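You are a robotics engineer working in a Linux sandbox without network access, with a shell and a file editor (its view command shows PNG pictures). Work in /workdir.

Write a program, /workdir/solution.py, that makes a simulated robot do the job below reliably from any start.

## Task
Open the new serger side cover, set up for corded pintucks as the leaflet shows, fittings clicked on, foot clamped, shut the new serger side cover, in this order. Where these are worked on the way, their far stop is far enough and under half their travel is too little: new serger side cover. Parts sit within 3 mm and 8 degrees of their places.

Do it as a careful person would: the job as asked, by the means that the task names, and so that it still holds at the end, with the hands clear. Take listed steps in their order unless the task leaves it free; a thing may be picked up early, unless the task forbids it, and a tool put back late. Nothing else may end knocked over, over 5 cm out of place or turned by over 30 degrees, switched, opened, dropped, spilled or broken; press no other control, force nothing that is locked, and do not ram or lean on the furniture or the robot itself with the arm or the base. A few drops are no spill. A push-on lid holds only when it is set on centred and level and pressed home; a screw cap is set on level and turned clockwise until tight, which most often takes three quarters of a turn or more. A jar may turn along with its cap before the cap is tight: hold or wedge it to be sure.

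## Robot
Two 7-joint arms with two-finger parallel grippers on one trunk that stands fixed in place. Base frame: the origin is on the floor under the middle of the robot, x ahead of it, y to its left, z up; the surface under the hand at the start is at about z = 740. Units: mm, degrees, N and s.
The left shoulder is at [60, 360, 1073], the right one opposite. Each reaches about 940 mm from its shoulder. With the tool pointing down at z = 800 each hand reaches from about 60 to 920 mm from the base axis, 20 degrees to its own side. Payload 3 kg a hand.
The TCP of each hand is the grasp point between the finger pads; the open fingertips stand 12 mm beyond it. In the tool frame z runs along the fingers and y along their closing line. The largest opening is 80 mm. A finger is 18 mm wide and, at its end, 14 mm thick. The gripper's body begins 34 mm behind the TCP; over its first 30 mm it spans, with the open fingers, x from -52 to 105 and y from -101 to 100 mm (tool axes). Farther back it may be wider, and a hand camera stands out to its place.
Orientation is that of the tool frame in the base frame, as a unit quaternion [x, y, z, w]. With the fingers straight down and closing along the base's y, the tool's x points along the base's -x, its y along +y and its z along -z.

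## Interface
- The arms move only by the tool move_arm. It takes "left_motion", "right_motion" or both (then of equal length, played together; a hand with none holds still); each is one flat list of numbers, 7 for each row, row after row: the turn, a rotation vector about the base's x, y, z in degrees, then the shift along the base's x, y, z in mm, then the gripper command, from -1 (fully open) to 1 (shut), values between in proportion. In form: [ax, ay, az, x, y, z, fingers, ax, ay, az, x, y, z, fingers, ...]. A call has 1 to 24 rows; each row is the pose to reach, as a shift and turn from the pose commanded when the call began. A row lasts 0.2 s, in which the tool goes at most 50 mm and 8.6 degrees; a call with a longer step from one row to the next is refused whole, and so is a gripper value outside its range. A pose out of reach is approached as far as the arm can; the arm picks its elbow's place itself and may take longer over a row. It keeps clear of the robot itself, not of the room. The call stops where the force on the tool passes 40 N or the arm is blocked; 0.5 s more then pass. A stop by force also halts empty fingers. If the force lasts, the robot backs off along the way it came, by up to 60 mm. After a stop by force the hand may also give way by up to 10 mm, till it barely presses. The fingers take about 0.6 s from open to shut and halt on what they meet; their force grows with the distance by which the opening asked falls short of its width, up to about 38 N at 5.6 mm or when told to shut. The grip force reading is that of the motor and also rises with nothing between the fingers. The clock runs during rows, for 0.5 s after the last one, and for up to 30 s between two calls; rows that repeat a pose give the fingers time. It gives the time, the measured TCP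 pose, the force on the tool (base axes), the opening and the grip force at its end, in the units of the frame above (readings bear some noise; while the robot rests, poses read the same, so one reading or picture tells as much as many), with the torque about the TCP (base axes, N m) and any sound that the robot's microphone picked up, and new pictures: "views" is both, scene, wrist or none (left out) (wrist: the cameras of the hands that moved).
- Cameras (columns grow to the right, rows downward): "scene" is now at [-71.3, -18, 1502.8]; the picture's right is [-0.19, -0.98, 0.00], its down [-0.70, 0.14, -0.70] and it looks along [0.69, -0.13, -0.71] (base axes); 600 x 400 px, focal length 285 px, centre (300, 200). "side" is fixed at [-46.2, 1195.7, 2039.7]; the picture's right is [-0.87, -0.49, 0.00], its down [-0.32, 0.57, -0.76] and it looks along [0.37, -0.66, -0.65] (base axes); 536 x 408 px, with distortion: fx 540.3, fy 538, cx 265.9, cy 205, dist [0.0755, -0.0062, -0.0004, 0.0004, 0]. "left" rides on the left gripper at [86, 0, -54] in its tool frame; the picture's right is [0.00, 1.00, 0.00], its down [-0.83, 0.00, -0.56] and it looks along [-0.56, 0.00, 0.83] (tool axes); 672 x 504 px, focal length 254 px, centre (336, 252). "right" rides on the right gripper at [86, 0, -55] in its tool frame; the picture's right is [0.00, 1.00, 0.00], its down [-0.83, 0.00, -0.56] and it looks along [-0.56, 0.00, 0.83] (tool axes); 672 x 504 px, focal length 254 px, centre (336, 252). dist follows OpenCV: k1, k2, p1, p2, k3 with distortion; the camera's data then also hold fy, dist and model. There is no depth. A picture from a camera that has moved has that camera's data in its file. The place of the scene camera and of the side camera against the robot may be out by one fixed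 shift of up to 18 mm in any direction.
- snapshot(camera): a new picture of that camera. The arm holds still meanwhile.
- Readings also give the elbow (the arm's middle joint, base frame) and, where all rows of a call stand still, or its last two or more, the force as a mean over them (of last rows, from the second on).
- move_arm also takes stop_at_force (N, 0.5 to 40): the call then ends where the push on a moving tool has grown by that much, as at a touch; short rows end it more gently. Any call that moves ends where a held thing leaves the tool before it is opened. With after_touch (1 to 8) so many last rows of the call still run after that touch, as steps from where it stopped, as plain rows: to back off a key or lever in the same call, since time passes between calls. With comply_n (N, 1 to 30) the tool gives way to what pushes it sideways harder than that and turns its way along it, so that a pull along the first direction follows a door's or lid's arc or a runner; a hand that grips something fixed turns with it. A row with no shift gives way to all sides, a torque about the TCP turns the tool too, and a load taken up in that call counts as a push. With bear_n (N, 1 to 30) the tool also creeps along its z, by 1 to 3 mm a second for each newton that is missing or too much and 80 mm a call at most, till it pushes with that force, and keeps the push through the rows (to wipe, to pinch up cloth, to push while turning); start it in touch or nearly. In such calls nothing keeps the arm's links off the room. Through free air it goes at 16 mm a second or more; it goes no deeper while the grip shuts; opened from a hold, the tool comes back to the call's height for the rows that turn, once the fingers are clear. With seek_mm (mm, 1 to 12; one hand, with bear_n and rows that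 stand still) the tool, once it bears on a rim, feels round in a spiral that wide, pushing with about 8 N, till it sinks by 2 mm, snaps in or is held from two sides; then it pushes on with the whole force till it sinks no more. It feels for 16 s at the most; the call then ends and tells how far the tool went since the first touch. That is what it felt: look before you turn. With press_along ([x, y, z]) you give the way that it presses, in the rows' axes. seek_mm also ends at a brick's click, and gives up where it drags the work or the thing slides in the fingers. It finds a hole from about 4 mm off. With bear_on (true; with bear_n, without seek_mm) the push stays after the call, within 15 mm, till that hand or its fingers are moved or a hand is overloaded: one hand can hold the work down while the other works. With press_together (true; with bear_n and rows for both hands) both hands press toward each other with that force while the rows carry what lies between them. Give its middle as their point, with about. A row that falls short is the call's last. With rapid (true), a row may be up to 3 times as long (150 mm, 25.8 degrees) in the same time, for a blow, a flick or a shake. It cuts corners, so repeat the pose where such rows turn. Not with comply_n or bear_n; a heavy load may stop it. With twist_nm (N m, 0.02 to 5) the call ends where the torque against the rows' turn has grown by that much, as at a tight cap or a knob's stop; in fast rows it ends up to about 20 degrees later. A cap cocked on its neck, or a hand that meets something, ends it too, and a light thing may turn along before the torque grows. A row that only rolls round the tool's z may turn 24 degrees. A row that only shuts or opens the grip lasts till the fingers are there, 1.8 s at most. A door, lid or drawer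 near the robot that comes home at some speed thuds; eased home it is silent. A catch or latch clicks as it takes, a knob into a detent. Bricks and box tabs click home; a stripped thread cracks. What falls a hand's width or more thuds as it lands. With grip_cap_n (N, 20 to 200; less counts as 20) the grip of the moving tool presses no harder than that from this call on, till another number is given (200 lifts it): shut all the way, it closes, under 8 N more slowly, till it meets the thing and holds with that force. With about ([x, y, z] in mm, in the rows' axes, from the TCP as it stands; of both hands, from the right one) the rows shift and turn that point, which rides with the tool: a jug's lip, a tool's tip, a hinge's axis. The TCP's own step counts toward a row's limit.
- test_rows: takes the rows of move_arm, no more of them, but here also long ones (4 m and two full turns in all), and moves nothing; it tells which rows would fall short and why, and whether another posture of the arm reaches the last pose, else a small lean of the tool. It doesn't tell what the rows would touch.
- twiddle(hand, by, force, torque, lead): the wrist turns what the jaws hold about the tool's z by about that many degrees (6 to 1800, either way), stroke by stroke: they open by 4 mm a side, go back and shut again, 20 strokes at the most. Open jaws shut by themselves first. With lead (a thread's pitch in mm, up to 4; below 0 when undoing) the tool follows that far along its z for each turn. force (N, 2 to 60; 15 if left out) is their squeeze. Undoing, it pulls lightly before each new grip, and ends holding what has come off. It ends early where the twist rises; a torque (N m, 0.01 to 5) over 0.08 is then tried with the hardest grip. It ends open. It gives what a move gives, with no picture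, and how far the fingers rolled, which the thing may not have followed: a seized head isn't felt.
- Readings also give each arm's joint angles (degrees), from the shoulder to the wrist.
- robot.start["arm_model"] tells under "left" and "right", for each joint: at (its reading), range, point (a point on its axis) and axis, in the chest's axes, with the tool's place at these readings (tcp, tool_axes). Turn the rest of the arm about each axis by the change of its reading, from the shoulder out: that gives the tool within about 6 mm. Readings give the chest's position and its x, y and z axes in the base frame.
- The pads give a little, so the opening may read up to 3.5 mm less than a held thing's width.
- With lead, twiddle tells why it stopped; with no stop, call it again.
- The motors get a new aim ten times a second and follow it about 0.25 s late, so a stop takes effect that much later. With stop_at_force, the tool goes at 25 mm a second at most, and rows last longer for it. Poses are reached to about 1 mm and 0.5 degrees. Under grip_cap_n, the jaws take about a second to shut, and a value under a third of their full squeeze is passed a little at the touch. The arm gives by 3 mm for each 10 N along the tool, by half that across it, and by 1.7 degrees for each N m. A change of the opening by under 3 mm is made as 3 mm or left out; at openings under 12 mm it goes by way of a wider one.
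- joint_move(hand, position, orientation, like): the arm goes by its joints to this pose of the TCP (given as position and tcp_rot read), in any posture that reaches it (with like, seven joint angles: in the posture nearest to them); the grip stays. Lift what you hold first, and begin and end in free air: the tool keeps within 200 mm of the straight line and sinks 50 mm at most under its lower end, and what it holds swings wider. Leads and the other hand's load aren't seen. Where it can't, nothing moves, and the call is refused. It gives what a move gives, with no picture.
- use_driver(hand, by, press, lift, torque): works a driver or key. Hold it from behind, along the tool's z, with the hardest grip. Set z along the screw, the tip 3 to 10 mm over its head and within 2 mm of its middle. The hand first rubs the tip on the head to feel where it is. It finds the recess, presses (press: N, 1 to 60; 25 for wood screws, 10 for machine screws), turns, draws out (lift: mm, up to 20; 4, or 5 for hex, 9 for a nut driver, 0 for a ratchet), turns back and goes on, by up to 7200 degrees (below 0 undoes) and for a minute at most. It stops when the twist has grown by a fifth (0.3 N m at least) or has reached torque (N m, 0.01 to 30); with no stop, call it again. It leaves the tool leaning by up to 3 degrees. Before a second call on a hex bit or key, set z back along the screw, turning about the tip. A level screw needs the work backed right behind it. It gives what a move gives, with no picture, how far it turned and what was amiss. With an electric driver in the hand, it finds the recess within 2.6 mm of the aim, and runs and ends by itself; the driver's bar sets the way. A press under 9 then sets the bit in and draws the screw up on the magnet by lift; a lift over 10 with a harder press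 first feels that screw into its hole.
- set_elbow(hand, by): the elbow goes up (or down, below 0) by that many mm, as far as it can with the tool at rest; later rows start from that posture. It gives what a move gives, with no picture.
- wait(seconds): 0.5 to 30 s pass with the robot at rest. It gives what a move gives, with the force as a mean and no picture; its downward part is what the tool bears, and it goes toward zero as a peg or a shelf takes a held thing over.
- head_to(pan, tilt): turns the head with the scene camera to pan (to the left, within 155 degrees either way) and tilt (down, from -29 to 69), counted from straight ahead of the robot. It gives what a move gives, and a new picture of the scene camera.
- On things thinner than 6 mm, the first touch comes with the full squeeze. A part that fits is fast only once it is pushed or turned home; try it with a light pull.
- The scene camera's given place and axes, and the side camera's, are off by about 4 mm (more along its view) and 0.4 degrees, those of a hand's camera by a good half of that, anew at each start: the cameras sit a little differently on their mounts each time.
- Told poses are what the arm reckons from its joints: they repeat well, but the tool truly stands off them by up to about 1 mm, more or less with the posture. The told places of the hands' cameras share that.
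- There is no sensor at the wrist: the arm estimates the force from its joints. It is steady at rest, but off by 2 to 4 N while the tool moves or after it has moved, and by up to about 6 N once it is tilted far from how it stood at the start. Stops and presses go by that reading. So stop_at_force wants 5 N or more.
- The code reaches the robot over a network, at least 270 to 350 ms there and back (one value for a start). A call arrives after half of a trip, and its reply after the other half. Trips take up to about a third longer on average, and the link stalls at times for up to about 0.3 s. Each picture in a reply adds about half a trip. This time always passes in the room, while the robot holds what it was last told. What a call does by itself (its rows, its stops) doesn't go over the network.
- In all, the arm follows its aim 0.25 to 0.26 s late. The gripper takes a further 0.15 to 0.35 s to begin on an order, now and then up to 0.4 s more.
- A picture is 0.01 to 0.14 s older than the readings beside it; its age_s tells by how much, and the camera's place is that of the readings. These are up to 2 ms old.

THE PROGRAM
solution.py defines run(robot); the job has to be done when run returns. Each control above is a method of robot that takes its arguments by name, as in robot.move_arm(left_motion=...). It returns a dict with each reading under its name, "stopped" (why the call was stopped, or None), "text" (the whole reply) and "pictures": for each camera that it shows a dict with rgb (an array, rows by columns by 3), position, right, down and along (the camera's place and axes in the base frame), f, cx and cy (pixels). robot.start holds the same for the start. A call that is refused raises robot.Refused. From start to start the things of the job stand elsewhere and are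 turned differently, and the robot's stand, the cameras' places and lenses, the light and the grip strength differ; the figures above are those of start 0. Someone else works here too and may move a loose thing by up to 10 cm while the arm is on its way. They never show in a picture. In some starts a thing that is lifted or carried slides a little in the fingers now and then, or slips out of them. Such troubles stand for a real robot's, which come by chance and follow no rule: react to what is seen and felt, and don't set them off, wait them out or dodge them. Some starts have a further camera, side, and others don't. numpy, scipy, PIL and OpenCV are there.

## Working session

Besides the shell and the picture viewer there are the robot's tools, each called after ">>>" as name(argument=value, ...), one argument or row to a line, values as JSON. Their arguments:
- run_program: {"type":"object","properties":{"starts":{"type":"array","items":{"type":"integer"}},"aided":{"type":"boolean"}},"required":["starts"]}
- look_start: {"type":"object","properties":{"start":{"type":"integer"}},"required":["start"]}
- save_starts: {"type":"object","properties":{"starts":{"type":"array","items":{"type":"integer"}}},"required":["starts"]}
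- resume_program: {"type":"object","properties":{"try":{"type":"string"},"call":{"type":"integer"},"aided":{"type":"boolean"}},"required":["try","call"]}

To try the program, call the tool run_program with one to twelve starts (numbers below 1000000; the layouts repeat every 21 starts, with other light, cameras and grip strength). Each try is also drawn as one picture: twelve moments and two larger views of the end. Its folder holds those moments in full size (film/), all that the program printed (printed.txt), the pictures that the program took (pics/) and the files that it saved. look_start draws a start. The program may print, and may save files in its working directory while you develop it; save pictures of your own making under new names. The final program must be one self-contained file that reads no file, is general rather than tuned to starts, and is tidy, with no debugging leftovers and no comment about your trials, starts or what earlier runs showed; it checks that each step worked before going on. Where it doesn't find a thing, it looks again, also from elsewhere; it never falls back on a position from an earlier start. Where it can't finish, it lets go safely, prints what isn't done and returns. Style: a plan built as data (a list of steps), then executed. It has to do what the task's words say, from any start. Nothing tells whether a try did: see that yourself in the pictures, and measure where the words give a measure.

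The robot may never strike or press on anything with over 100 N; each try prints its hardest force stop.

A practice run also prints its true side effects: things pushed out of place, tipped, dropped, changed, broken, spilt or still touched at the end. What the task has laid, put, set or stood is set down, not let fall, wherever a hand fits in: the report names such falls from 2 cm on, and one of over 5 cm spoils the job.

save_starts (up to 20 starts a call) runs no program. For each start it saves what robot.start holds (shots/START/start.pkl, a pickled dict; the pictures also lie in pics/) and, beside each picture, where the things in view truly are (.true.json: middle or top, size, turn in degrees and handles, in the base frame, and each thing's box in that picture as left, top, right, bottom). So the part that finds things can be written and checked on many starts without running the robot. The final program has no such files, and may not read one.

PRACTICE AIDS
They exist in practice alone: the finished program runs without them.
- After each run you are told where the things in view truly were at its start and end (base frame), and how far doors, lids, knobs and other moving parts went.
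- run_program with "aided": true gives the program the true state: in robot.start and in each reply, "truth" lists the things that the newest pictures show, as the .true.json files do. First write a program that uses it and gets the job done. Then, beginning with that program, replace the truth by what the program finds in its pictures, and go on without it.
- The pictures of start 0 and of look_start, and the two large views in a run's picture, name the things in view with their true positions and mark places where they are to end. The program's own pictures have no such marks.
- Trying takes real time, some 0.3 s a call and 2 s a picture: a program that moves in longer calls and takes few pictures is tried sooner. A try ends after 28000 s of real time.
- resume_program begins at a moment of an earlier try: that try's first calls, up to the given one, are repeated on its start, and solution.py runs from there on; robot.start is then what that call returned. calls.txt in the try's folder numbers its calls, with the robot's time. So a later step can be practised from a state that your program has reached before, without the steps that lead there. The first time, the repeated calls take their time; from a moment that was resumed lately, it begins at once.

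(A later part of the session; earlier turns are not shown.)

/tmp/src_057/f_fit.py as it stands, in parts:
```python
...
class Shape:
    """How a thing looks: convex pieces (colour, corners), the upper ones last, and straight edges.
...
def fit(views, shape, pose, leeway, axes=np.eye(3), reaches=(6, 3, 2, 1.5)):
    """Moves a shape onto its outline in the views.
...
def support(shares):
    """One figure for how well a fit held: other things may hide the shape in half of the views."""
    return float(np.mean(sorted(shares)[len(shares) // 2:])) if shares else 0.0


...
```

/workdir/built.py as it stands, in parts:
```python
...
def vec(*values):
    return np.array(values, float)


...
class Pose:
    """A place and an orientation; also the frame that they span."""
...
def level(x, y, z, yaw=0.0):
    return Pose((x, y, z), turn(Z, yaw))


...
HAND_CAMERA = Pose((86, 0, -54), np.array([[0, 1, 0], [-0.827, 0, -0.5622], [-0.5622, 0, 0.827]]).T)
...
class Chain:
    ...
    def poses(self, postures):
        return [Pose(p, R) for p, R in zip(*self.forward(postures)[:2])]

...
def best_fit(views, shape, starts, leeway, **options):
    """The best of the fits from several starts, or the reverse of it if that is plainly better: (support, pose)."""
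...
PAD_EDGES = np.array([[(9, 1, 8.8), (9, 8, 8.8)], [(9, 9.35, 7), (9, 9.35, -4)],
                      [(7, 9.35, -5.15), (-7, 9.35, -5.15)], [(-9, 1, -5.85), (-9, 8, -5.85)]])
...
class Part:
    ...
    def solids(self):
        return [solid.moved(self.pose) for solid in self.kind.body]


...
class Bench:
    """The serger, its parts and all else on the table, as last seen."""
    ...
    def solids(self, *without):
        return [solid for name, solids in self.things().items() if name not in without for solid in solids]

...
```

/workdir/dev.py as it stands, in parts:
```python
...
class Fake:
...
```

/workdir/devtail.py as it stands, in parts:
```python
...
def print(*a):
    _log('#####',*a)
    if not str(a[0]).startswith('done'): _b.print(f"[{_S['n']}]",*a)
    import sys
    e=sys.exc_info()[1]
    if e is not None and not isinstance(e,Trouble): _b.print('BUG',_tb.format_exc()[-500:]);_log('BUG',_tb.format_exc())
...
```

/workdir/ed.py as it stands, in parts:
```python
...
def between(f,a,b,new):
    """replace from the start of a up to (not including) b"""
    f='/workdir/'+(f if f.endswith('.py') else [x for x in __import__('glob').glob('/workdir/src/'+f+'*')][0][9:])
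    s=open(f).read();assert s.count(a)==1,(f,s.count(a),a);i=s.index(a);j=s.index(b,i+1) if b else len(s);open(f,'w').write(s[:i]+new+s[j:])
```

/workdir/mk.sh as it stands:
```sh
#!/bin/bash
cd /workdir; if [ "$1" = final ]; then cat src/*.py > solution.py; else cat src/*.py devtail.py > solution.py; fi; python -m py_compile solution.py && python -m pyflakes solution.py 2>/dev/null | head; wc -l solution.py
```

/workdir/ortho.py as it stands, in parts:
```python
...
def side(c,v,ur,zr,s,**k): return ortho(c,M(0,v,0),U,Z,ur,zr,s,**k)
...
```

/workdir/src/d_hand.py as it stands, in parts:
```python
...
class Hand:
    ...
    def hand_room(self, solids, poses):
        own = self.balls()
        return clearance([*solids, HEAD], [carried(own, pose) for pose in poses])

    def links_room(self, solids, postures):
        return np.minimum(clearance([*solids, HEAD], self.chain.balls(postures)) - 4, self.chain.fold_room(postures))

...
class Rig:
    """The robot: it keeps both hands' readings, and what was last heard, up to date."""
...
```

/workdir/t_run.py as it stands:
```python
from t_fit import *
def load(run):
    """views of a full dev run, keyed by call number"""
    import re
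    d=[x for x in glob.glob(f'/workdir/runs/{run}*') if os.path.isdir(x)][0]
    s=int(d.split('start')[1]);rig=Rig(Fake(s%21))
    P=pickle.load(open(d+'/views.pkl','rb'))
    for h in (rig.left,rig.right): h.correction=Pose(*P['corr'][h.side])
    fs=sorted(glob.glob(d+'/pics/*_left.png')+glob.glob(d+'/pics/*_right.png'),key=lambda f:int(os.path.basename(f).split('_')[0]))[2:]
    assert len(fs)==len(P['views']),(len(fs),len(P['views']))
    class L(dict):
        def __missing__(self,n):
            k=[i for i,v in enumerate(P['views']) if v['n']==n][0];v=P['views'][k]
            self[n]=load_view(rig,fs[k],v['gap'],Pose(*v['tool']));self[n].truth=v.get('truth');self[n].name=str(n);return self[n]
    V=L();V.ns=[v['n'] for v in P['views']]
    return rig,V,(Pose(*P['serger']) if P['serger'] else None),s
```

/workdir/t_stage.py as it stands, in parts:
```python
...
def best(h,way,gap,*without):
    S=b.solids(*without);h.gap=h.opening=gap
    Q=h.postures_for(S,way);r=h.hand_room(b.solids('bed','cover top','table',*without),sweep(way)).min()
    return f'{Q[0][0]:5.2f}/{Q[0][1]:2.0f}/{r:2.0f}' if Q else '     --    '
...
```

View /workdir/v/a.png

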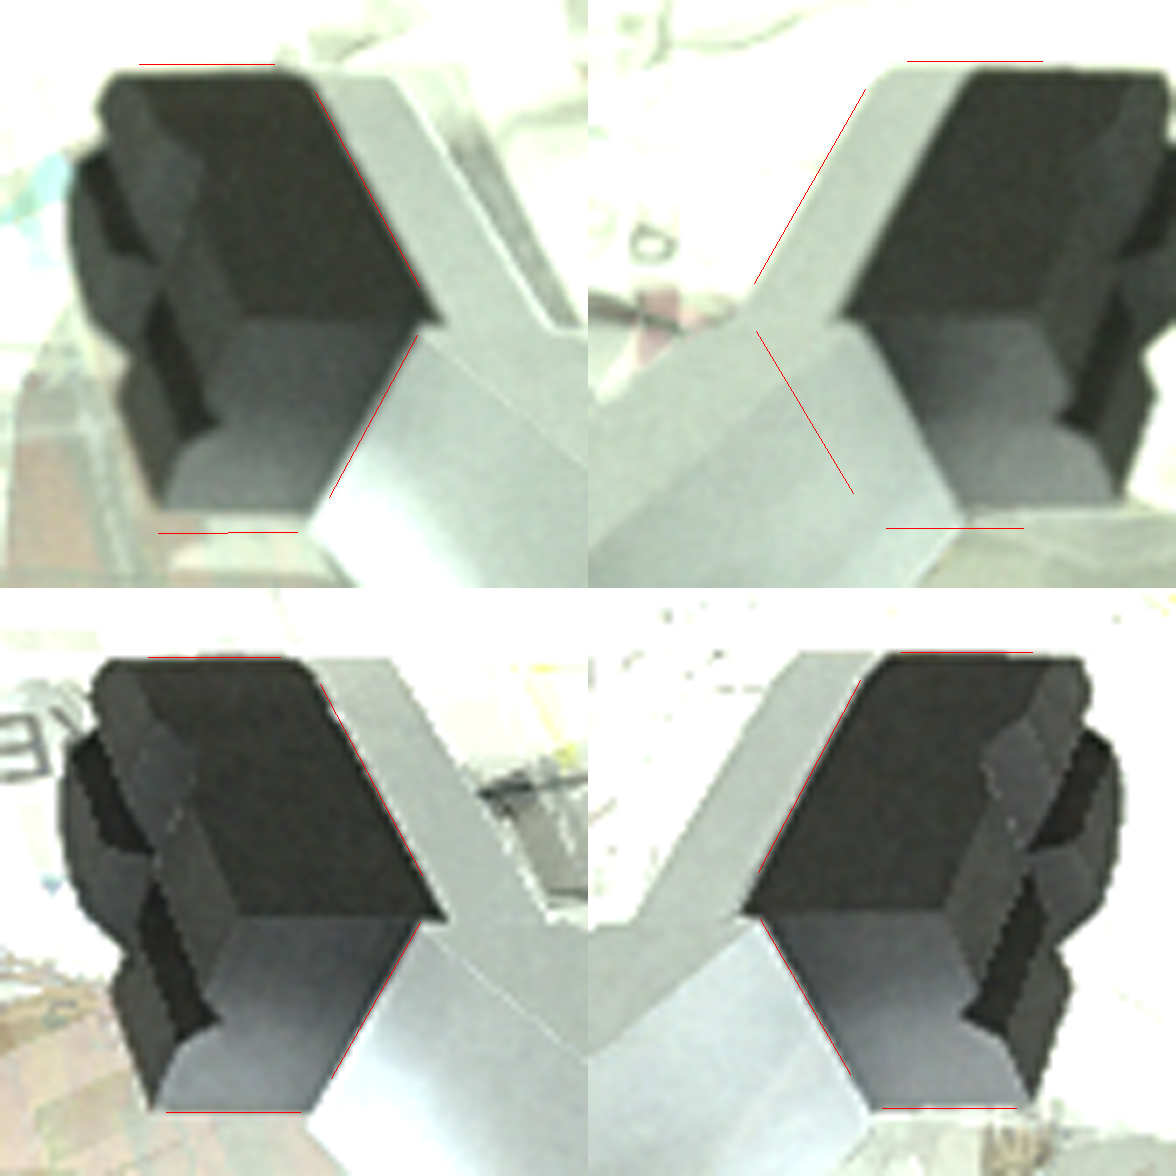

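```bash
cd /workdir && export OMP_NUM_THREADS=1; sed -n 135,140p src/f_fit.py; cat > t_pad.py <<'EOF'
from t_run import *
import sys,time
def still_of(hand,own):
    still=copy.copy(own[0]); still.raw,still.clear=np.uint8(np.median([v.raw for v in own],axis=0)),np.ones_like(still.clear)
    return still
for d in sys.argv[1:]:
    run=os.path.basename(d)
    if not os.path.exists(d+'/views.pkl'): continue
    try: rig,V,F,s=load(run)
    except Exception as e: continue
    line=run
    for hand in (rig.left,rig.right):
        own=[V[n] for n in V.ns[:11] if V[n].hand is hand]
        still=still_of(hand,own); still.pose=HAND_CAMERA@Pose((0,0,0),hand.correction.R)
        pad=PAD_EDGES+(0,still.gap/2,0); S=Shape(edges=np.vstack([pad,pad*(1,-1,1)]))
        res=[]
        for by in itertools.product((0,-4,4),repeat=3):
            seen,sh=fit([still],S,Pose(by),(5,5,5,0,0,0),reaches=(8,4,2,2))
            res.append((support(sh),-seen.p@HAND_CAMERA.R))
        res.sort(key=lambda r:-r[0]); best=res[0]
        second=next((r for r in res if np.linalg.norm(r[1]-best[1])>1),(0,0))
        line+=f" | {hand.side[0]} {best[0]:.2f} {np.round(best[1],1)} n{sum(np.linalg.norm(r[1]-best[1])<1 for r in res)} 2nd {second[0]:.2f} d {np.linalg.norm(best[1]-hand.correction.p):.1f}"
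    print(line,flush=True)
EOF
python t_pad.py runs/061_start159 runs/057_start* runs/054_start* runs/052_start* runs/047_start* 2>&1 | cut -c1-150
```

```text
        if support(reverse[1]) > 0.78 and merit(reverse) > merit(best) + 0.07:
            pose, shares = reverse
    return support(shares), pose


def end_of_rod(view, top, end):
061_start159 | l 0.99 [-3.4  0.9  2.3] n8 2nd 0.77 d 0.0 | r 1.00 [-0.2  0.6 -1.6] n8 2nd 0.72 d 5.0
057_start146 | l 1.00 [-0.5 -0.   0.2] n8 2nd 0.81 d 0.0 | r 1.00 [0.5 0.9 1.9] n11 2nd 0.72 d 0.0
057_start147 | l 0.95 [-1.1  2.4 -1. ] n8 2nd 0.76 d 0.0 | r 1.00 [0.9 0.3 3.1] n11 2nd 0.81 d 0.0
057_start148 | l 0.99 [-0.8 -0.2 -4.7] n5 2nd 0.80 d 0.0 | r 1.00 [1.1 2.3 2.7] n9 2nd 0.80 d 0.0
057_start149 | l 1.00 [ 1.4 -1.2  2.1] n10 2nd 0.77 d 0.0 | r 1.00 [0.2 0.1 0.6] n8 2nd 0.80 d 0.0
057_start150 | l 1.00 [ 0.9  1.3 -0.4] n9 2nd 0.77 d 0.0 | r 1.00 [ 2.2  1.7 -2.1] n10 2nd 0.81 d 0.0
057_start151 | l 0.99 [-0.2  1.4  3. ] n5 2nd 0.81 d 0.0 | r 1.00 [-0.1  0.9  0.9] n9 2nd 0.80 d 0.0
057_start152 | l 1.00 [ 0.8 -2.1 -3. ] n7 2nd 0.80 d 0.0 | r 0.99 [-1.4  1.   0.9] n11 2nd 0.79 d 0.0
057_start153 | l 1.00 [ 0.8 -0.3  2.5] n8 2nd 0.80 d 0.0 | r 1.00 [-2.3  1.4 -0.3] n12 2nd 0.81 d 0.0
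057_start154 | l 0.93 [-2.4  1.8 -2.3] n8 2nd 0.75 d 0.0 | r 1.00 [-1.3 -0.4 -0.2] n10 2nd 0.79 d 0.0
057_start155 | l 1.00 [0.3 1.4 3.4] n5 2nd 0.75 d 0.0 | r 1.00 [ 2.2  1.4 -2.2] n12 2nd 0.76 d 0.0
057_start156 | l 1.00 [ 0.4 -0.3 -1.2] n7 2nd 0.78 d 0.0 | r 0.98 [0.7 0.7 3.1] n7 2nd 0.80 d 0.0
057_start157 | l 0.98 [-0.6  2.5 -0.1] n9 2nd 0.77 d 0.0 | r 1.00 [-0.7 -0.4  0.9] n10 2nd 0.74 d 0.0
054_start129 | l 1.00 [ 3.9  0.3 -1.6] n5 2nd 0.72 d 0.0 | r 0.99 [-0.4 -0.2  2.5] n8 2nd 0.77 d 0.0
054_start130 | l 1.00 [-1.1  0.1  0.6] n10 2nd 0.81 d 0.0 | r 1.00 [-0.9  2.5 -2.7] n7 2nd 0.74 d 0.0
054_start131 | l 0.96 [1.3 1.4 0.3] n11 2nd 0.76 d 0.0 | r 1.00 [-0.4  3.6  0.9] n7 2nd 0.71 d 0.0
054_start132 | l 1.00 [ 0.7  1.9 -0.1] n9 2nd 0.82 d 0.0 | r 1.00 [ 1.   3.3 -3. ] n9 2nd 0.79 d 0.0
054_start133 | l 0.98 [-0.3  0.9  4.9] n7 2nd 0.80 d 0.0 | r 0.98 [-1.3 -1.2  1. ] n9 2nd 0.79 d 0.0
054_start134 | l 0.98 [-0.2  0.7 -1.1] n8 2nd 0.78 d 0.0 | r 0.99 [ 0.7 -0.1 -1.2] n9 2nd 0.81 d 0.0
054_start135 | l 0.99 [-0.8  3.  -0.1] n8 2nd 0.83 d 0.0 | r 1.00 [-1.3 -1.3  0.4] n11 2nd 0.78 d 0.0
054_start136 | l 0.98 [-1.   1.2 -4. ] n8 2nd 0.77 d 0.0 | r 1.00 [ 0.7  2.9 -4.8] n7 2nd 0.73 d 0.0
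054_start137 | l 1.00 [1.6 0.8 1.9] n11 2nd 0.75 d 0.0 | r 1.00 [ 3.4  0.6 -2. ] n10 2nd 0.75 d 0.0
054_start138 | l 0.98 [-1.5  0.1 -1.9] n9 2nd 0.78 d 0.0 | r 1.00 [-0.9  0.4  1.1] n12 2nd 0.80 d 0.0
054_start139 | l 0.94 [-3.3  0.2 -5.4] n5 2nd 0.77 d 0.0 | r 1.00 [ 1.6 -1.4 -1.8] n10 2nd 0.76 d 0.0
054_start145 | l 0.96 [ 1.5  1.6 -1.8] n11 2nd 0.71 d 0.0 | r 1.00 [0.1 1.  5.8] n9 2nd 0.66 d 0.0
052_start117 | l 0.99 [-1.5  0.7  2.5] n8 2nd 0.79 d 0.0 | r 1.00 [-2.5  1.8  0.9] n11 2nd 0.80 d 0.0
052_start118 | l 0.99 [ 0.7  1.4 -3. ] n5 2nd 0.76 d 0.0 | r 1.00 [-1.9  0.5 -0.3] n12 2nd 0.80 d 0.0
052_start119 | l 1.00 [-1.1  1.1  3.5] n8 2nd 0.81 d 0.0 | r 1.00 [ 0.1  3.3 -5.9] n3 2nd 0.78 d 0.0
052_start120 | l 1.00 [-1.1 -0.1 -6.1] n5 2nd 0.82 d 0.0 | r 1.00 [-1.4  2.5 -3.4] n7 2nd 0.81 d 0.0
052_start121 | l 0.99 [ 0.3 -0.3  1.2] n7 2nd 0.80 d 0.0 | r 0.97 [1.9 0.4 1.5] n11 2nd 0.80 d 0.0
052_start122 | l 1.00 [-2.3  2.9 -1.3] n9 2nd 0.79 d 0.0 | r 0.99 [3.  2.1 1.2] n11 2nd 0.71 d 0.0
052_start123 | l 0.98 [0.7 1.1 5.2] n7 2nd 0.77 d 0.0 | r 1.00 [ 0.3  2.6 -0.4] n9 2nd 0.76 d 0.0
052_start124 | l 0.99 [-2.2  3.2  1.9] n9 2nd 0.66 d 0.0 | r 1.00 [ 0.6 -1.2 -3.1] n9 2nd 0.79 d 0.0
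052_start125 | l 0.99 [ 0.4  3.6 -5.9] n3 2nd 0.78 d 0.0 | r 1.00 [-1.9  0.6 -3.2] n9 2nd 0.80 d 0.0
052_start126 | l 1.00 [-2.1  1.6  1.3] n6 2nd 0.88 d 0.0 | r 0.95 [-1.3 -3.9 -0.5] n6 2nd 0.73 d 0.0
052_start127 | l 0.98 [ 0.2 -0.2  5.5] n5 2nd 0.80 d 0.0 | r 1.00 [ 1.1 -1.5 -3.3] n8 2nd 0.79 d 0.0
052_start128 | l 1.00 [2.4 1.3 0.2] n9 2nd 0.81 d 0.0 | r 1.00 [ 3.8  1.1 -2.7] n8 2nd 0.78 d 0.0
047_start42 | l 1.00 [ 1.7 -0.4 -2.7] n8 2nd 0.78 d 0.0 | r 1.00 [ 3.2  3.  -4.1] n5 2nd 0.80 d 0.0
047_start43 | l 0.99 [-0.8  1.  -5.8] n4 2nd 0.78 d 0.0 | r 0.99 [-0.6 -1.1  1. ] n9 2nd 0.81 d 0.0
047_start44 | l 0.99 [-0.8  1.4 -2.3] n7 2nd 0.82 d 0.0 | r 1.00 [-1.2  2.8 -3.4] n7 2nd 0.80 d 0.0
047_start48 | l 1.00 [ 0.4  0.5 -4.9] n5 2nd 0.76 d 0.0 | r 1.00 [-1.3  1.9  0.3] n11 2nd 0.81 d 0.0
047_start49 | l 1.00 [-0.2 -1.  -2.6] n6 2nd 0.78 d 0.0 | r 1.00 [-0.6  0.8  4.5] n9 2nd 0.73 d 0.0
047_start50 | l 0.99 [1.3 1.5 0.3] n9 2nd 0.82 d 0.0 | r 1.00 [-1.3  1.2 -2.4] n10 2nd 0.78 d 0.0
047_start51 | l 0.98 [-0.9  1.3  0.2] n10 2nd 0.80 d 0.0 | r 0.99 [-4.3  1.6  0.3] n9 2nd 0.74 d 0.0
047_start52 | l 1.00 [ 0.   3.1 -3.9] n8 2nd 0.75 d 0.0 | r 1.00 [ 0.9  1.1 -3.1] n7 2nd 0.82 d 0.0
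047_start53 | l 1.00 [ 1.   1.8 -1. ] n8 2nd 0.76 d 0.0 | r 1.00 [ 0.5  2.9 -3.4] n9 2nd 0.77 d 0.0
047_start54 | l 1.00 [-1.4  1.4  4.6] n7 2nd 0.76 d 0.0 | r 1.00 [-1.6  0.1 -0.5] n12 2nd 0.81 d 0.0
047_start56 | l 1.00 [-1.2  2.2 -3.7] n6 2nd 0.81 d 0.0 | r 1.00 [ 0.4  0.6 -5.3] n8 2nd 0.80 d 0.0
047_start60 | l 1.00 [ 1.3  0.1 -3.3] n9 2nd 0.74 d 0.0 | r 1.00 [-1.  -0.7 -0. ] n10 2nd 0.82 d 0.0
```

```bash
cd /workdir && export OMP_NUM_THREADS=1; python - <<'EOF'
from ed import *
between('f_mount','    still.pose = HAND_CAMERA @ hand.correction\n','\n\ndef calibrate','''    still.pose = HAND_CAMERA @ Pose((0, 0, 0), hand.correction.R)
    pad = PAD_EDGES + (0, still.gap / 2, 0)
    starts = [Pose(by) for by in itertools.product((0, -4, 4), repeat=3)]
    score, seen = best_fit([still], Shape(edges=np.vstack([pad, pad * (1, -1, 1)])), starts, (5, 5, 5, 0, 0, 0),
                           reaches=(8, 4, 2, 2))
    return -seen.p @ HAND_CAMERA.R if score > 0.85 else None
''')
EOF
sed -n 33,66p src/f_mount.py; ./mk.sh; cat runs/060_start159/pics/289_right.json | head -c 600; echo; python - <<'EOF'
import json,glob,os
for f in sorted(glob.glob('/workdir/runs/060_start159/pics/*.json')):
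    j=json.load(open(f)); n=int(os.path.basename(f)[:3])
    if n>190: print(os.path.basename(f)[:-5],[round(x) for x in j['position']],end='; ')
EOF
echo; awk '$1>=240' runs/060_start159/calls.txt | awk '{printf "%s%s", ($1%10==0? " "$1"("int($2)"s):":""), ($4=="joint_move"?"J":"m")}'
```

```text
def shift_by_fingers(hand, views):
    """Where the camera sits, going by the edges of the open fingers' pads in its views."""
    own = [view for view in views if view.hand is hand]
    still = copy.copy(own[0])
    still.raw, still.clear = np.uint8(np.median([view.raw for view in own], axis=0)), np.ones_like(still.clear)
    still.pose = HAND_CAMERA @ Pose((0, 0, 0), hand.correction.R)
    pad = PAD_EDGES + (0, still.gap / 2, 0)
    starts = [Pose(by) for by in itertools.product((0, -4, 4), repeat=3)]
    score, seen = best_fit([still], Shape(edges=np.vstack([pad, pad * (1, -1, 1)])), starts, (5, 5, 5, 0, 0, 0),
                           reaches=(8, 4, 2, 2))
    return -seen.p @ HAND_CAMERA.R if score > 0.85 else None


def calibrate(hands, views):
    """Finds how each camera sits on its hand. Returns the matches that it went by."""
    found, shifts = matches(views), [None] * len(hands)

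    def misses(x):
        for hand, shift, six in zip(hands, shifts, x.reshape(-1, 6)):
            hand.correction = Pose(six[:3] if shift is None else shift, from_vector(six[3:] / 10))
        for view in views:
            view.pose = view.told @ view.hand.correction
        return np.concatenate([x * 0.1] + [passing(*match) for match in found])
    x = np.zeros(6 * len(hands))
    for _ in range(2):
        x = least_squares(misses, x, loss="cauchy", f_scale=0.3).x
        misses(x)
        shifts = [shift_by_fingers(hand, views) for hand in hands]
    misses(x)
    return found
2624 solution.py
{"position": [303.7, -114.1, 979.4], "right": [-0.3454, 0.9385, -0.0027], "down": [0.7773, 0.2877, 0.5594], "along": [0.5258, 0.1912, -0.8288], "f": 253.8, "cx": 336.0, "cy": 252.0, "age_s": 0.021}
192_left [308, -91, 932]; 214_right [304, -113, 979]; 241_right [304, -114, 980]; 258_right [304, -114, 979]; 287_right [304, -114, 979]; 289_right [304, -114, 979]; 314_left [340, 347, 1261]; 316_left [285, 65, 1217]; 319_left [563, 209, 1299]; 323_left [575, 522, 1237]; 325_left [702, 374, 1265]; 330_right [338, -459, 1262]; 332_right [281, -182, 1218]; 335_right [607, -350, 1300]; 337_right [472, -718, 1239]; 340_right [574, -702, 1239]; 343_right [720, -575, 1266]; 346_right [775, -371, 1105]; 349_right [630, -360, 1044]; 352_right [677, -369, 1105]; 355_right [625, -505, 1044]; 359_right [304, -114, 979]; 381_right [304, -114, 979]; 403_right [304, -114, 980]; 428_right [304, -113, 980]; 438_left [322, -96, 1005]; 442_left [322, -96, 910]; 454_left [309, -92, 913]; 463_right [304, -113, 980]; 484_right [304, -113, 979]; 507_right [304, -113, 979]; 527_right [304, -113, 979]; 547_right [304, -114, 979]; 571_right [303, -113, 979]; 
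 240(521s):mJJJJJJmJm 250(540s):mJJJJmmmmm 260(560s):mmmmmJJmmJ 270(582s):JJmJmJJmJJ 280(600s):mJmmJJJmJm 290(618s):JJmJmJJmJm 300(655s):JJmJJmJmJJ 310(675s):mJJJmmJJJJ 320(701s):mmmmmmmmmm 330(721s):JJmJJmmJJJ 340(743s):Jmmmmmmmmm 350(761s):mJJJJJmmJJ 360(783s):JJJJmmmmmm 370(800s):mmmJJJJmJJ 380(821s):mmmJJJJJJm 390(840s):JJmmmmmmmm 400(856s):mmmmmmmJJJ 410(876s):JJJmmJJJJm 420(896s):mmmmmmmmJJ 430(915s):JJJmmJJJJJ 440(937s):mmmmmmmmmm 450(956s):JJJJJmmJJJ 460(979s):JJmmmmmmmm 470(995s):mmJJJmmJJJ 480(1017s):Jmmmmmmmmm 490(1036s):mJJJmmJJJJ 500(1060s):JJmmmmmmmm 510(1076s):mmJJJJJmmJ 520(1100s):JJJmmmmmmm 530(1116s):mmJJJ
```

```bash
cd /workdir && awk '$1>=262 && $1<=272' runs/060_start159/calls.txt | tr '\n' ';'; cat > solution.py <<'EOF'
def run(robot):
    s = robot.start
    print(s.get("stopped"))
    for k in ("right_position", "right_tcp_rot", "right_joint angles", "right_elbow", "right_finger_gap", "right_contact_force", "left_position"):
        print(k, s.get(k))
    robot.snapshot(camera="scene")
    try:
        robot.snapshot(camera="side")
    except Exception as e:
        print(e)
EOF
```

```text
262 562.9 s move_arm;263 564.8 s move_arm;264 568.8 s move_arm;265 571.4 s joint_move;266 573.6 s joint_move;267 576.0 s move_arm;268 578.1 s move_arm;269 580.8 s joint_move;270 582.2 s joint_move;271 583.6 s joint_move;272 584.7 s move_arm;
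```

>>> resume_program(
  try="060_start159",
  call=266,
  aided=true,
)

```text
start 159: the program ran to its end; ended at 575 s after 2 calls; force stops 1, the hardest at 85 N; side effects: serger3 length is still touched; picture: runs/062_start159/film.png
truly, at the start (base frame, mm): new serger side cover middle [429.0, -19.0, 809.0], turned to -0.0 degrees (shut 0.0, open 55.0); corded tuck foot middle [525.0, 162.0, 764.0], turned -118.0 degrees; cone holder middle [461.0, -368.0, 762.0], turned -116.0 degrees; serger cone middle [716.0, -449.0, 796.0], turned -79.0 degrees; cone holder middle [621.0, -494.0, 762.0], turned -116.0 degrees; serger cone middle [653.0, -603.0, 796.0], turned -91.0 degrees; cone holder middle [531.0, -463.0, 762.0], turned -82.0 degrees; serger cone middle [617.0, -362.0, 796.0], turned -103.0 degrees; cord reel middle [466.0, -256.0, 758.0], turned -67.0 degrees; pintuck guide middle [505.0, 115.0, 763.0], turned -118.0 degrees; reel cap middle [447.0, -441.0, 746.0], turned -67.0 degrees; thread bar middle [800.0, -325.0, 840.0], turned -159.0 degrees; new serger stitch length dial middle [572.0, -283.0, 962.0], turned to 90.0 degrees (shut 0.0, open 180.0); new serger hem selector middle [521.0, -232.0, 964.0], slid to -0.0 (shut 0.0, open 14.0); new serger presser foot lever middle [441.0, 48.0, 912.0], turned to 0.0 degrees (shut 0.0, open 50.0); new serger speed slider middle [476.0, -100.0, 959.0], slid to 0.0 (shut 0.0, open 20.0)
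truly, at the end (base frame, mm): new serger side cover middle [411.0, 29.0, 806.0], turned to 55.0 degrees (shut 0.0, open 55.0); corded tuck foot middle [463.0, -56.0, 859.0], turned -71.0 degrees; cone holder middle [461.0, -368.0, 762.0], turned -116.0 degrees; serger cone middle [716.0, -449.0, 796.0], turned -79.0 degrees; cone holder middle [621.0, -494.0, 762.0], turned -116.0 degrees; serger cone middle [653.0, -603.0, 796.0], turned -91.0 degrees; cone holder middle [531.0, -463.0, 762.0], turned -82.0 degrees; serger cone middle [617.0, -362.0, 796.0], turned -103.0 degrees; cord reel middle [466.0, -256.0, 758.0], turned -67.0 degrees; pintuck guide middle [401.0, -130.0, 862.0], turned -23.0 degrees; reel cap middle [447.0, -441.0, 746.0], turned -67.0 degrees; thread bar middle [800.0, -325.0, 840.0], turned -159.0 degrees; new serger stitch length dial middle [572.0, -283.0, 962.0], turned to 92.0 degrees (shut 0.0, open 180.0); new serger hem selector middle [521.0, -232.0, 964.0], slid to -0.0 (shut 0.0, open 14.0); new serger differential feed lever middle [565.0, -285.0, 811.0], turned to -0.0 degrees (shut -15.0, open 38.0); new serger threading door middle [524.0, -231.0, 850.0], turned to -0.0 degrees (shut 0.0, open 85.0)
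truly, parts that move: new serger side cover turns from 0 (shut) to 55 (open) degrees: -0 at the start, -0 to 55 on the way, 55 at the end; new serger stitch length dial turns from 0 (shut) to 180 (open) degrees: 90 at the start, 90 to 92 on the way, 92 at the end; new serger hem selector slides from 0 (shut) to 14 (open) mm: -0 at the start, -0 to -0 on the way, -0 at the end; new serger presser foot lever turns from 0 (shut) to 50 (open) degrees: 0 at the start, 0 to 50 on the way, 50 at the end; new serger speed slider slides from 0 (shut) to 20 (open) mm: 0 at the start, 0 to 0 on the way, 0 at the end; new serger threading door turns from 0 (shut) to 85 (open) degrees: -0 at the start, -0 to -0 on the way, -0 at the end; new serger presser bar slides from 0 (shut) to 7 (open) mm: 0 at the start, 0 to 6.6 on the way, 6.5 at the end; new serger needle bar slides from 0 (shut) to 14 (open) mm: -0 at the start, -0 to -0 on the way, -0 at the end
stopped (right hand): the force on the tool passed its limit at 85 N (the readings are from after the stop); the commanded pose is now the measured one
right_position [604.8, -385.0, 959.8]
right_tcp_rot [-0.078, 0.972, -0.025, 0.219]
right_joint angles [-82.6, 15.4, 74.5, 140.4, -48.0, 14.2, 23.6]
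right_elbow [152.0, -453.8, 1371.9]
right_finger_gap 13.7
right_contact_force [-1.2, -1.6, 0.8]
left_position [399.9, 380.6, 1249.6]
```

>>> resume_program(
  try="060_start159",
  call=265,
  aided=true,
)

```text
start 159: the program ran to its end; ended at 573 s after 2 calls; force stops 0; side effects: none; picture: runs/063_start159/film.png
truly, at the start (base frame, mm): new serger side cover middle [429.0, -19.0, 809.0], turned to -0.0 degrees (shut 0.0, open 55.0); corded tuck foot middle [525.0, 162.0, 764.0], turned -118.0 degrees; cone holder middle [461.0, -368.0, 762.0], turned -116.0 degrees; serger cone middle [716.0, -449.0, 796.0], turned -79.0 degrees; cone holder middle [621.0, -494.0, 762.0], turned -116.0 degrees; serger cone middle [653.0, -603.0, 796.0], turned -91.0 degrees; cone holder middle [531.0, -463.0, 762.0], turned -82.0 degrees; serger cone middle [617.0, -362.0, 796.0], turned -103.0 degrees; cord reel middle [466.0, -256.0, 758.0], turned -67.0 degrees; pintuck guide middle [505.0, 115.0, 763.0], turned -118.0 degrees; reel cap middle [447.0, -441.0, 746.0], turned -67.0 degrees; thread bar middle [800.0, -325.0, 840.0], turned -159.0 degrees; new serger stitch length dial middle [572.0, -283.0, 962.0], turned to 90.0 degrees (shut 0.0, open 180.0); new serger hem selector middle [521.0, -232.0, 964.0], slid to -0.0 (shut 0.0, open 14.0); new serger presser foot lever middle [441.0, 48.0, 912.0], turned to 0.0 degrees (shut 0.0, open 50.0); new serger speed slider middle [476.0, -100.0, 959.0], slid to 0.0 (shut 0.0, open 20.0)
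truly, at the end (base frame, mm): new serger side cover middle [411.0, 29.0, 806.0], turned to 55.0 degrees (shut 0.0, open 55.0); corded tuck foot middle [463.0, -56.0, 859.0], turned -71.0 degrees; cone holder middle [461.0, -368.0, 762.0], turned -116.0 degrees; serger cone middle [716.0, -449.0, 796.0], turned -79.0 degrees; cone holder middle [621.0, -494.0, 762.0], turned -116.0 degrees; serger cone middle [653.0, -603.0, 796.0], turned -91.0 degrees; cone holder middle [531.0, -463.0, 762.0], turned -82.0 degrees; serger cone middle [617.0, -362.0, 796.0], turned -103.0 degrees; cord reel middle [466.0, -256.0, 758.0], turned -67.0 degrees; pintuck guide middle [401.0, -130.0, 862.0], turned -23.0 degrees; reel cap middle [447.0, -441.0, 746.0], turned -67.0 degrees; thread bar middle [800.0, -325.0, 840.0], turned -159.0 degrees; new serger stitch length dial middle [572.0, -283.0, 962.0], turned to 90.0 degrees (shut 0.0, open 180.0); new serger hem selector middle [521.0, -232.0, 964.0], slid to -0.0 (shut 0.0, open 14.0); new serger speed slider middle [476.0, -100.0, 959.0], slid to 0.0 (shut 0.0, open 20.0); new serger threading door middle [524.0, -231.0, 850.0], turned to -0.0 degrees (shut 0.0, open 85.0)
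truly, parts that move: new serger side cover turns from 0 (shut) to 55 (open) degrees: -0 at the start, -0 to 55 on the way, 55 at the end; new serger stitch length dial turns from 0 (shut) to 180 (open) degrees: 90 at the start, 90 to 90 on the way, 90 at the end; new serger hem selector slides from 0 (shut) to 14 (open) mm: -0 at the start, -0 to -0 on the way, -0 at the end; new serger presser foot lever turns from 0 (shut) to 50 (open) degrees: 0 at the start, 0 to 50 on the way, 50 at the end; new serger speed slider slides from 0 (shut) to 20 (open) mm: 0 at the start, 0 to 0 on the way, 0 at the end; new serger threading door turns from 0 (shut) to 85 (open) degrees: -0 at the start, -0 to -0 on the way, -0 at the end; new serger presser bar slides from 0 (shut) to 7 (open) mm: 0 at the start, 0 to 6.6 on the way, 6.5 at the end; new serger needle bar slides from 0 (shut) to 14 (open) mm: -0 at the start, -0 to -0 on the way, -0 at the end
None
right_position [564.8, -302.8, 1115.2]
right_tcp_rot [0.146, 0.836, 0.364, 0.383]
right_joint angles [-110.8, 35.2, 100.7, 150.0, -66.0, -15.2, 68.1]
right_elbow [75.0, -546.8, 1339.9]
right_finger_gap 13.7
right_contact_force [0.8, -0.2, -1.8]
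left_position [400.1, 380.4, 1249.6]
```

```bash
cd /workdir; cat src/b_body.py
```

```text
# ---------------------------------------------------------------- the robot's body

def ball_box(low, high, radius, spacing):
    """Balls (x, y, z, radius) that line a box from inside."""
    axes = [np.linspace(a + radius, b - radius, math.ceil((b - a - 2 * radius) / spacing) + 1)
            for a, b in zip(low, high)]
    grid = np.stack(np.meshgrid(*axes, indexing="ij"), -1).reshape(-1, 3)
    outer = ((grid == grid.min(0)) | (grid == grid.max(0))).any(1)
    return np.c_[grid[outer], np.full(outer.sum(), radius)]


def ball_line(a, b, radius, count):
    centres = np.linspace(a, b, count, axis=-2)
    return np.concatenate([centres, np.broadcast_to(radius, centres.shape[:-1])[..., None]], -1)


PALM = np.vstack([
    ball_box((-20, -102, -102), (20, 101, -34), 9, 13),
    ball_line((0, 0, -70), (0, 0, -100), (24, 30, 33), 3),
    ball_box((-53, -17, -82), (-28, 17, -43), 5, 9),
    ball_line((28, 0, -95), (84, 0, -70), 7, 7),
    ball_box((74, -14, -83), (111, 14, -47), 8, 11),
    ball_line((0, 0, -148), (0, 0, -240), 46, 5),
    [(34 * math.cos(a), 34 * math.sin(a), -118, 11) for a in np.arange(16) * math.pi / 8],
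    ball_line((0, 45, -128), (0, 70, -128), 24, 2),
    ball_line((0, -45, -114), (0, -92, -114), 10, 4)])
FINGER = np.vstack([
    ball_box((-9, 0, -6), (9, 14, 12), 2.5, 6.5),
    ball_line((-5, 14, -10), (-5, 21, -28), 5.5, 3),
    ball_line((5, 14, -10), (5, 21, -28), 5.5, 3)])
PAD_MIDDLE = (0, 0, 3)
HAND_CAMERA = Pose((86, 0, -54), np.array([[0, 1, 0], [-0.827, 0, -0.5622], [-0.5622, 0, 0.827]]).T)


def hand_balls(gap):
    finger = FINGER + (0, gap / 2, 0, 0)
    return np.vstack([PALM, finger, finger * (1, -1, 1, 1)])


def carried(balls, pose):
    return np.c_[pose.at(balls[:, :3]), balls[:, 3]]


def swept(balls, shifts):
    """Sets of balls at each of the shifts; the shifts are counted by the last axis but two."""
    return balls[..., None, :, :] + np.pad(shifts, [(0, 0)] * (np.ndim(shifts) - 1) + [(0, 1)])[..., None, :]


def shifts_along(way):
    """Shifts at short steps from none through those of the way."""
    return np.vstack([np.linspace(a, b, int(np.linalg.norm(b - a) / 15) + 2) for a, b in zip([0 * Z, *way], way)])


class Chain:
    """Kinematics of one arm. Postures are rows of seven joint angles, and come in stacks."""

    STRAIN = vec(0.3, 0.2, 1.5, 0.0, 0.2, 0.0, 0.05)
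    FOLD = 171.0
    SEEDS = np.random.default_rng(0).uniform((-40, 0, -70, 80, -160, 0, -205), (100, 60, 70, 150, 160, 90, 115),
                                             (120, 7))

    def __init__(self, model, chest):
        self.zero = np.array(model["at"], float)
        self.low, self.high = np.array(model["range"], float).T
        self.high[3] = min(self.high[3], self.FOLD)
        self.points = chest.at(model["point"])
        self.axes = unit(np.array(model["axis"], float) @ chest.R.T)
        self.crosses = np.cross(np.eye(3), self.axes[:, None])
        axes = Rotation.from_matrix(np.array(model["tool_axes"], float).T).as_matrix()
        self.tool = chest @ Pose(model["tcp"], axes)
        self.handed = -np.sign(model["point"][0][1])

    def forward(self, postures):
        """The tool's places and axes, and a point on each joint's axis with that axis."""
        angles = np.radians(postures - self.zero)[..., None, None]
        turns = np.eye(3) + np.sin(angles) * self.crosses + (1 - np.cos(angles)) * (self.crosses @ self.crosses)
        R, t = np.eye(3), np.zeros(3)
        points, axes = np.empty((2, *np.shape(postures), 3))
        for i in range(7):
            points[..., i, :], axes[..., i, :] = R @ self.points[i] + t, R @ self.axes[i]
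            R = R @ turns[..., i, :, :]
            t = points[..., i, :] - R @ self.points[i]
        return R @ self.tool.p + t, R @ self.tool.R, points, axes

    def poses(self, postures):
        return [Pose(p, R) for p, R in zip(*self.forward(postures)[:2])]

    def solve(self, pose, postures, rounds=8):
        """The postures nearest to the given ones that reach a pose, and which of them do."""
        low, high = np.minimum(self.low + 3, postures), np.maximum(self.high - 3, postures)
        for _ in range(rounds):
            p, R, points, axes = self.forward(postures)
            twist = Rotation.from_matrix(pose.R @ R.swapaxes(1, 2)).as_rotvec()
            error = np.c_[(pose.p - p) / 400, twist][..., None]
            there = np.abs(error).max((1, 2)) < 0.002
            if there.all():
                break
            slopes = np.concatenate([np.cross(axes, p[:, None] - points) / 400, axes], -1)
            for _ in range(2):
                damped = slopes.swapaxes(1, 2) @ slopes + 4e-4 * np.eye(6)
                step = np.degrees(slopes @ np.linalg.solve(damped, error))[..., 0]
                slopes[((postures <= low) & (step < 0)) | ((postures >= high) & (step > 0))] = 0
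            postures = np.clip(postures + step / np.maximum(np.abs(step).max(1, keepdims=True) / 25, 1), low, high)
        return postures, there

    def follow(self, poses, postures):
        """The rows of postures in which the arm goes through the poses, from those postures that it can."""
        rows = np.reshape(postures, (-1, 1, 7))
        for pose in poses:
            if len(rows):
                postures, there = self.solve(pose, rows[:, -1])
                smooth = np.abs(postures - rows[:, -1]).max(1) < 20
                rows = np.concatenate([rows, postures[:, None]], 1)[there & smooth]
        return rows[:, 1:]

    def reaching(self, pose):
        """Postures of all kinds that reach a pose."""
        postures, there = self.solve(pose, self.SEEDS, 22)
        return postures[there & (np.abs(postures[:, 2]) < 110)]

    def strain(self, postures):
        """How unnatural postures are; it rises steeply near the joints' limits."""
        shares = (2 * postures - self.low - self.high) / (self.high - self.low)
        return (self.STRAIN * shares ** 2 + 0.7 * shares ** 16).sum(-1)

    def fold_room(self, postures):
        """How far the wrist keeps from the shoulder, whose housing juts toward it when the upper arm is rolled."""
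        return 5.5 * (self.FOLD - postures[..., 3] - 11 * np.sin(np.radians(postures[..., 2])) ** 2)

    def spare(self, pose):
        """How much farther the arm could stretch."""
        to_shoulder = self.points[0] - pose.backed(207).p
        along = to_shoulder @ pose.R[:, 2]
        return 712 - math.hypot(along, math.sqrt(to_shoulder @ to_shoulder - along ** 2) - 88)

    def balls(self, postures):
        """Balls that hold the elbow, the forearm and the wrist. The forearm is cranked inward."""
        _, _, points, axes = self.forward(postures)
        elbow, wrist, inward = points[..., 3, :], points[..., 5, :], axes[..., 5, :] * self.handed
        back = axes[..., 4, :] * np.sign(np.sum(axes[..., 4, :] * (elbow - wrist), -1, keepdims=True))
        lines = [(wrist, wrist + 78 * inward, 54, 3),
                 (wrist + 80 * inward + 50 * back, wrist + 50 * inward + 190 * back, 48, 4),
                 (wrist + 230 * back, wrist + 330 * back, 62, 3),
                 (elbow - 50 * axes[..., 3, :], elbow + 50 * axes[..., 3, :], 66, 2)]
        return np.concatenate([ball_line(*line) for line in lines], -2)
```

```bash
cd /workdir && ./mk.sh >/dev/null; export OMP_NUM_THREADS=1; cat t_state.py | head -30; cat > t_tmp.py <<'EOF'
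from t_run import *
rig=Rig(Fake(159%21)); h=rig.right; h.gap=h.opening=14
b=Bench(); b.serger=level(468,20,0,20); b.cover=55
S=b.solids()
a=vec(-110.8,35.2,100.7,150,-66,-15.2,68.1); c=vec(-82.6,15.4,74.5,140.4,-48,14.2,23.6)
print('rest',h.rest.round(),h.chain.low,h.chain.high)
for t in np.arange(0,2.01,0.125):
    q=a+(c-a)*t; P=h.chain.poses(q[None])[0]
    print(t,q.round(),P.p.round(),h.hand_room(S,[P]).round(1),h.links_room(S,q[None]).round(1))
EOF
python t_tmp.py
```

```text
"""job=state('041_start12',30): offline job from a saved state"""
import sys,os,glob
sys.path.insert(0,'/workdir');os.chdir('/workdir')
from t_run import *
import built,pickle,zlib,base64
def state(run,n):
    s=int(run.split('start')[1]);st=pickle.loads(zlib.decompress(base64.b64decode(open(f'runs/{run}/state_{n}.b64').read())))
    j=Job(Fake(s%21))
    def un(x):
        if type(x) is tuple and x and type(x[0]) is str and x[0] in('POSE','PART','HAND'): return Pose(*x[1:]) if x[0]=='POSE' else j.parts[x[1]] if x[0]=='PART' else getattr(j,x[1])
        if isinstance(x,dict): return {k:un(v) for k,v in x.items()}
        if type(x) in (list,tuple): return type(x)(un(v) for v in x)
        return x
    vars(j.bench).update(un(st['bench']));j.bench.bare=None if st['bare'] is None else st['bare']*1.0
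    if len(st['heights']): j.bench.clutter=[Relief(grid(*REACH,10),st['heights']*1.0)];j.bench.clutter[0].heights=st['heights']
    for k,v in st['parts'].items(): vars(j.parts[k]).update(un(v))
    for h in (j.left,j.right):
        h.correction=un(st['hands'][h.side]['correction']);h.pose=h.aim=h.home;h.joints=h.rest
    return j
def worst(b,balls,*without):
    return sorted((round(float(clearance(v,balls,60.)),1),k) for k,v in b.things().items() if k not in without and v)[:3]
rest [-15. -36.   0. 127.   0.  90. -15.] [-164.  -99. -164.    6. -164.  -33. -209.] [164.  99. 164. 171. 164. 179. 119.]
0.0 [-111.   35.  101.  150.  -66.  -15.   68.] [ 565. -302. 1115.] [40.] [36.]
0.125 [-107.   33.   97.  149.  -64.  -12.   63.] [ 576. -308. 1086.] [40.] [36.]
0.25 [-104.   30.   94.  148.  -62.   -8.   57.] [ 585. -315. 1058.] [40.] [36.]
0.375 [-100.   28.   91.  146.  -59.   -4.   51.] [ 592. -324. 1033.] [38.] [36.]
0.5 [-97.  25.  88. 145. -57.  -0.  46.] [ 597. -334. 1011.] [34.9] [36.]
0.625 [-93.  23.  84. 144. -55.   3.  40.] [ 600. -346.  992.] [14.9] [36.]
0.75 [-90.  20.  81. 143. -52.   7.  35.] [ 603. -359.  977.] [-4.8] [36.]
0.875 [-86.  18.  78. 142. -50.  11.  29.] [ 604. -372.  966.] [0.4] [36.]
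1.0 [-83.  15.  74. 140. -48.  14.  24.] [ 605. -386.  960.] [-5.] [36.]
1.125 [-79.  13.  71. 139. -46.  18.  18.] [ 606. -399.  957.] [3.4] [36.]
1.25 [-76.  10.  68. 138. -44.  22.  12.] [ 606. -412.  959.] [13.8] [36.]
1.375 [-72.   8.  65. 137. -41.  25.   7.] [ 606. -424.  964.] [23.1] [36.]
1.5 [-68.   5.  61. 136. -39.  29.   1.] [ 605. -435.  974.] [33.5] [36.]
1.625 [-65.   3.  58. 134. -37.  33.  -4.] [ 604. -444.  986.] [40.] [36.]
1.75 [-61.   1.  55. 133. -34.  36. -10.] [ 602. -451. 1002.] [40.] [36.]
1.875 [-58.  -2.  52. 132. -32.  40. -15.] [ 600. -457. 1021.] [40.] [36.]
2.0 [-54.  -4.  48. 131. -30.  44. -21.] [ 597. -460. 1041.] [40.] [36.]
```

```bash
cd /workdir && cat runs/05[247]_start*/log.txt runs/061*/log.txt | grep "ROUTE END" | python -c "
import sys,re,numpy as np
d=[]
for l in sys.stdin:
    a,b=[np.array(eval(x)) for x in re.findall(r'\[[-0-9., ]+\]',l)[-2:]]
    d.append((np.abs(a-b).max(),l.split()[4],a.astype(int).tolist(),b.astype(int).tolist()))
m=np.array([x[0] for x in d]);print(len(m),np.percentile(m,[50,90,99,100]))
for x in sorted(d)[::-1][:8]: print(x)
"; cat runs/05[247]_start*/calls.txt | grep -c joint_move; cat runs/05[247]_start*/log.txt | grep REFUSED | sed 's/.*refused: //' | cut -c1-46 | sort | uniq -c; cat runs/057_start*/log.txt | grep REFUSED | head -3 | cut -c1-260; grep -h "call joint_move" runs/0[45]*/log.txt | grep -v "left the\|heard" | cut -c1-200 | head
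```

```text
216 [  6.    17.    37.85 252.  ]
(np.float64(252.0), 'right', [-39, -8, 46, 116, -120, 31, 41], [-93, -65, 83, 105, 132, 0, -158])
(np.float64(108.0), 'right', [62, 17, -62, 94, 114, 53, -195], [126, -58, -82, 101, 6, 1, -153])
(np.float64(38.0), 'left', [94, 21, -38, 140, 77, -6, -40], [59, 20, -3, 130, 109, -17, -78])
(np.float64(37.0), 'right', [-66, 1, 33, 143, 16, 38, -101], [-29, 0, -4, 143, 17, 38, -102])
(np.float64(33.0), 'right', [-28, 22, 41, 147, -74, -21, 16], [-49, 37, 61, 141, -107, -5, 41])
(np.float64(32.0), 'right', [57, -40, -41, 138, -143, 30, 31], [85, -69, -57, 144, -141, 52, -1])
(np.float64(30.0), 'right', [-3, 0, 38, 150, -50, 78, -26], [27, 0, 8, 150, -50, 77, -26])
(np.float64(30.0), 'right', [-45, 0, 29, 144, 17, 33, -80], [-15, 0, 0, 144, 17, 33, -80])
7142
      1 [317 t680]   REFUSED what was gripped has slip
      1 [322 t670]   REFUSED what was gripped has slip
      1 [342 t711]   REFUSED what was gripped has slip
      1 [358 t731]   REFUSED what was gripped has slip
      1 [379 t823]   REFUSED what was gripped has slip
      1 [396 t848]   REFUSED what was gripped has slip
      1 [467 t1029]   REFUSED what was gripped has sli
      1 [53 t133]   REFUSED what was gripped has slipp
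      1 [55 t133]   REFUSED what was gripped has slipp
      1 [661 t1410]   REFUSED what was gripped has sli
      1 [727 t1556]   REFUSED what was gripped has sli
      1 [79 t188]   REFUSED what was gripped has slipp
      1 [83 t200]   REFUSED what was gripped has slipp
     18 it found no way there; nothing moved [-14.0, 5
      3 it found no way there; nothing moved [-7.0, 51
      3 it found no way there; nothing moved [313.0, -
      3 it found no way there; nothing moved [320.0, -
      3 it found no way there; nothing moved [327.0, -
      3 it found no way there; nothing moved [333.0, -
      2 it found no way there; nothing moved [336.0, -
      5 it found no way there; nothing moved [340.0, -
      2 it found no way there; nothing moved [366.0, 1
      3 it found no way there; nothing moved [377.0, -
      3 it found no way there; nothing moved [377.0, 4
      2 it found no way there; nothing moved [394.0, -
      3 it found no way there; nothing moved [395.0, 4
      2 it found no way there; nothing moved [412.0, -
      2 it found no way there; nothing moved [419.0, -
      1 it found no way there; nothing moved [458.0, 2
      3 it found no way there; nothing moved [460.0, -
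      3 it found no way there; nothing moved [461.0, -
      2 it found no way there; nothing moved [462.0, -
      3 it found no way there; nothing moved [463.0, -
      2 it found no way there; nothing moved [465.0, -
      2 it found no way there; nothing moved [465.0, 7
      2 it found no way there; nothing moved [500.0, -
      3 it found no way there; nothing moved [505.0, -
      1 it found no way there; nothing moved [506.0, 2
      2 it found no way there; nothing moved [521.0, 2
      3 it found no way there; nothing moved [529.0, 3
      2 it found no way there; nothing moved [532.0, 1
      9 it found no way there; nothing moved [534.0, 3
      3 it found no way there; nothing moved [535.0, 3
      2 it found no way there; nothing moved [545.0, 1
      1 it found no way there; nothing moved [548.0, -
      2 it found no way there; nothing moved [562.0, -
      2 it found no way there; nothing moved [627.0, 2
      1 it found no way there; nothing moved [650.0, -
      3 it found no way there; nothing moved [701.0, -
      3 it found no way there; nothing moved [716.0, -
      3 it found no way there; nothing moved [729.0, -
      3 it found no way there; nothing moved [743.0, -
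      2 it found no way there; nothing moved [749.0, -
      2 it found no way there; nothing moved [752.0, 2
      2 it found no way there; nothing moved [757.0, -
      1 it found no way there; nothing moved [759.0, 3
      2 it found no way there; nothing moved [773.0, -
[92 t209]   REFUSED joint_move was refused: it found no way there; nothing moved [394.0, -140.0, 1035.0] [51.0, 2.0, 8.0, 132.0, 61.0, 14.0, -61.0] [378.0, -62.0, 922.0] [56.0, 18.0, 14.0, 128.0, 107.0, -25.0, -86.0]
[93 t209]   REFUSED joint_move was refused: it found no way there; nothing moved [394.0, -140.0, 1035.0] [51.0, 2.0, 8.0, 132.0, 61.0, 14.0, -61.0] [378.0, -87.0, 954.0] [53.0, 14.0, 18.0, 130.0, 99.0, -21.0, -90.0]
[89 t200]   REFUSED joint_move was refused: it found no way there; nothing moved [458.0, 232.0, 840.0] [1.0, 8.0, 20.0, 151.0, 104.0, 14.0, -135.0] [365.0, 176.0, 864.0] [41.0, -0.0, 8.0, 162.0, 89.0, -7.0, -76.0]
[278 t564]   call joint_move right [111.2, -442.5, 900.2] F [-3.0, -0.5, 6.1] gap 79.5 [] stopped (right hand): the force on the tool passed its limit at 45 N (the readings are fro 
```

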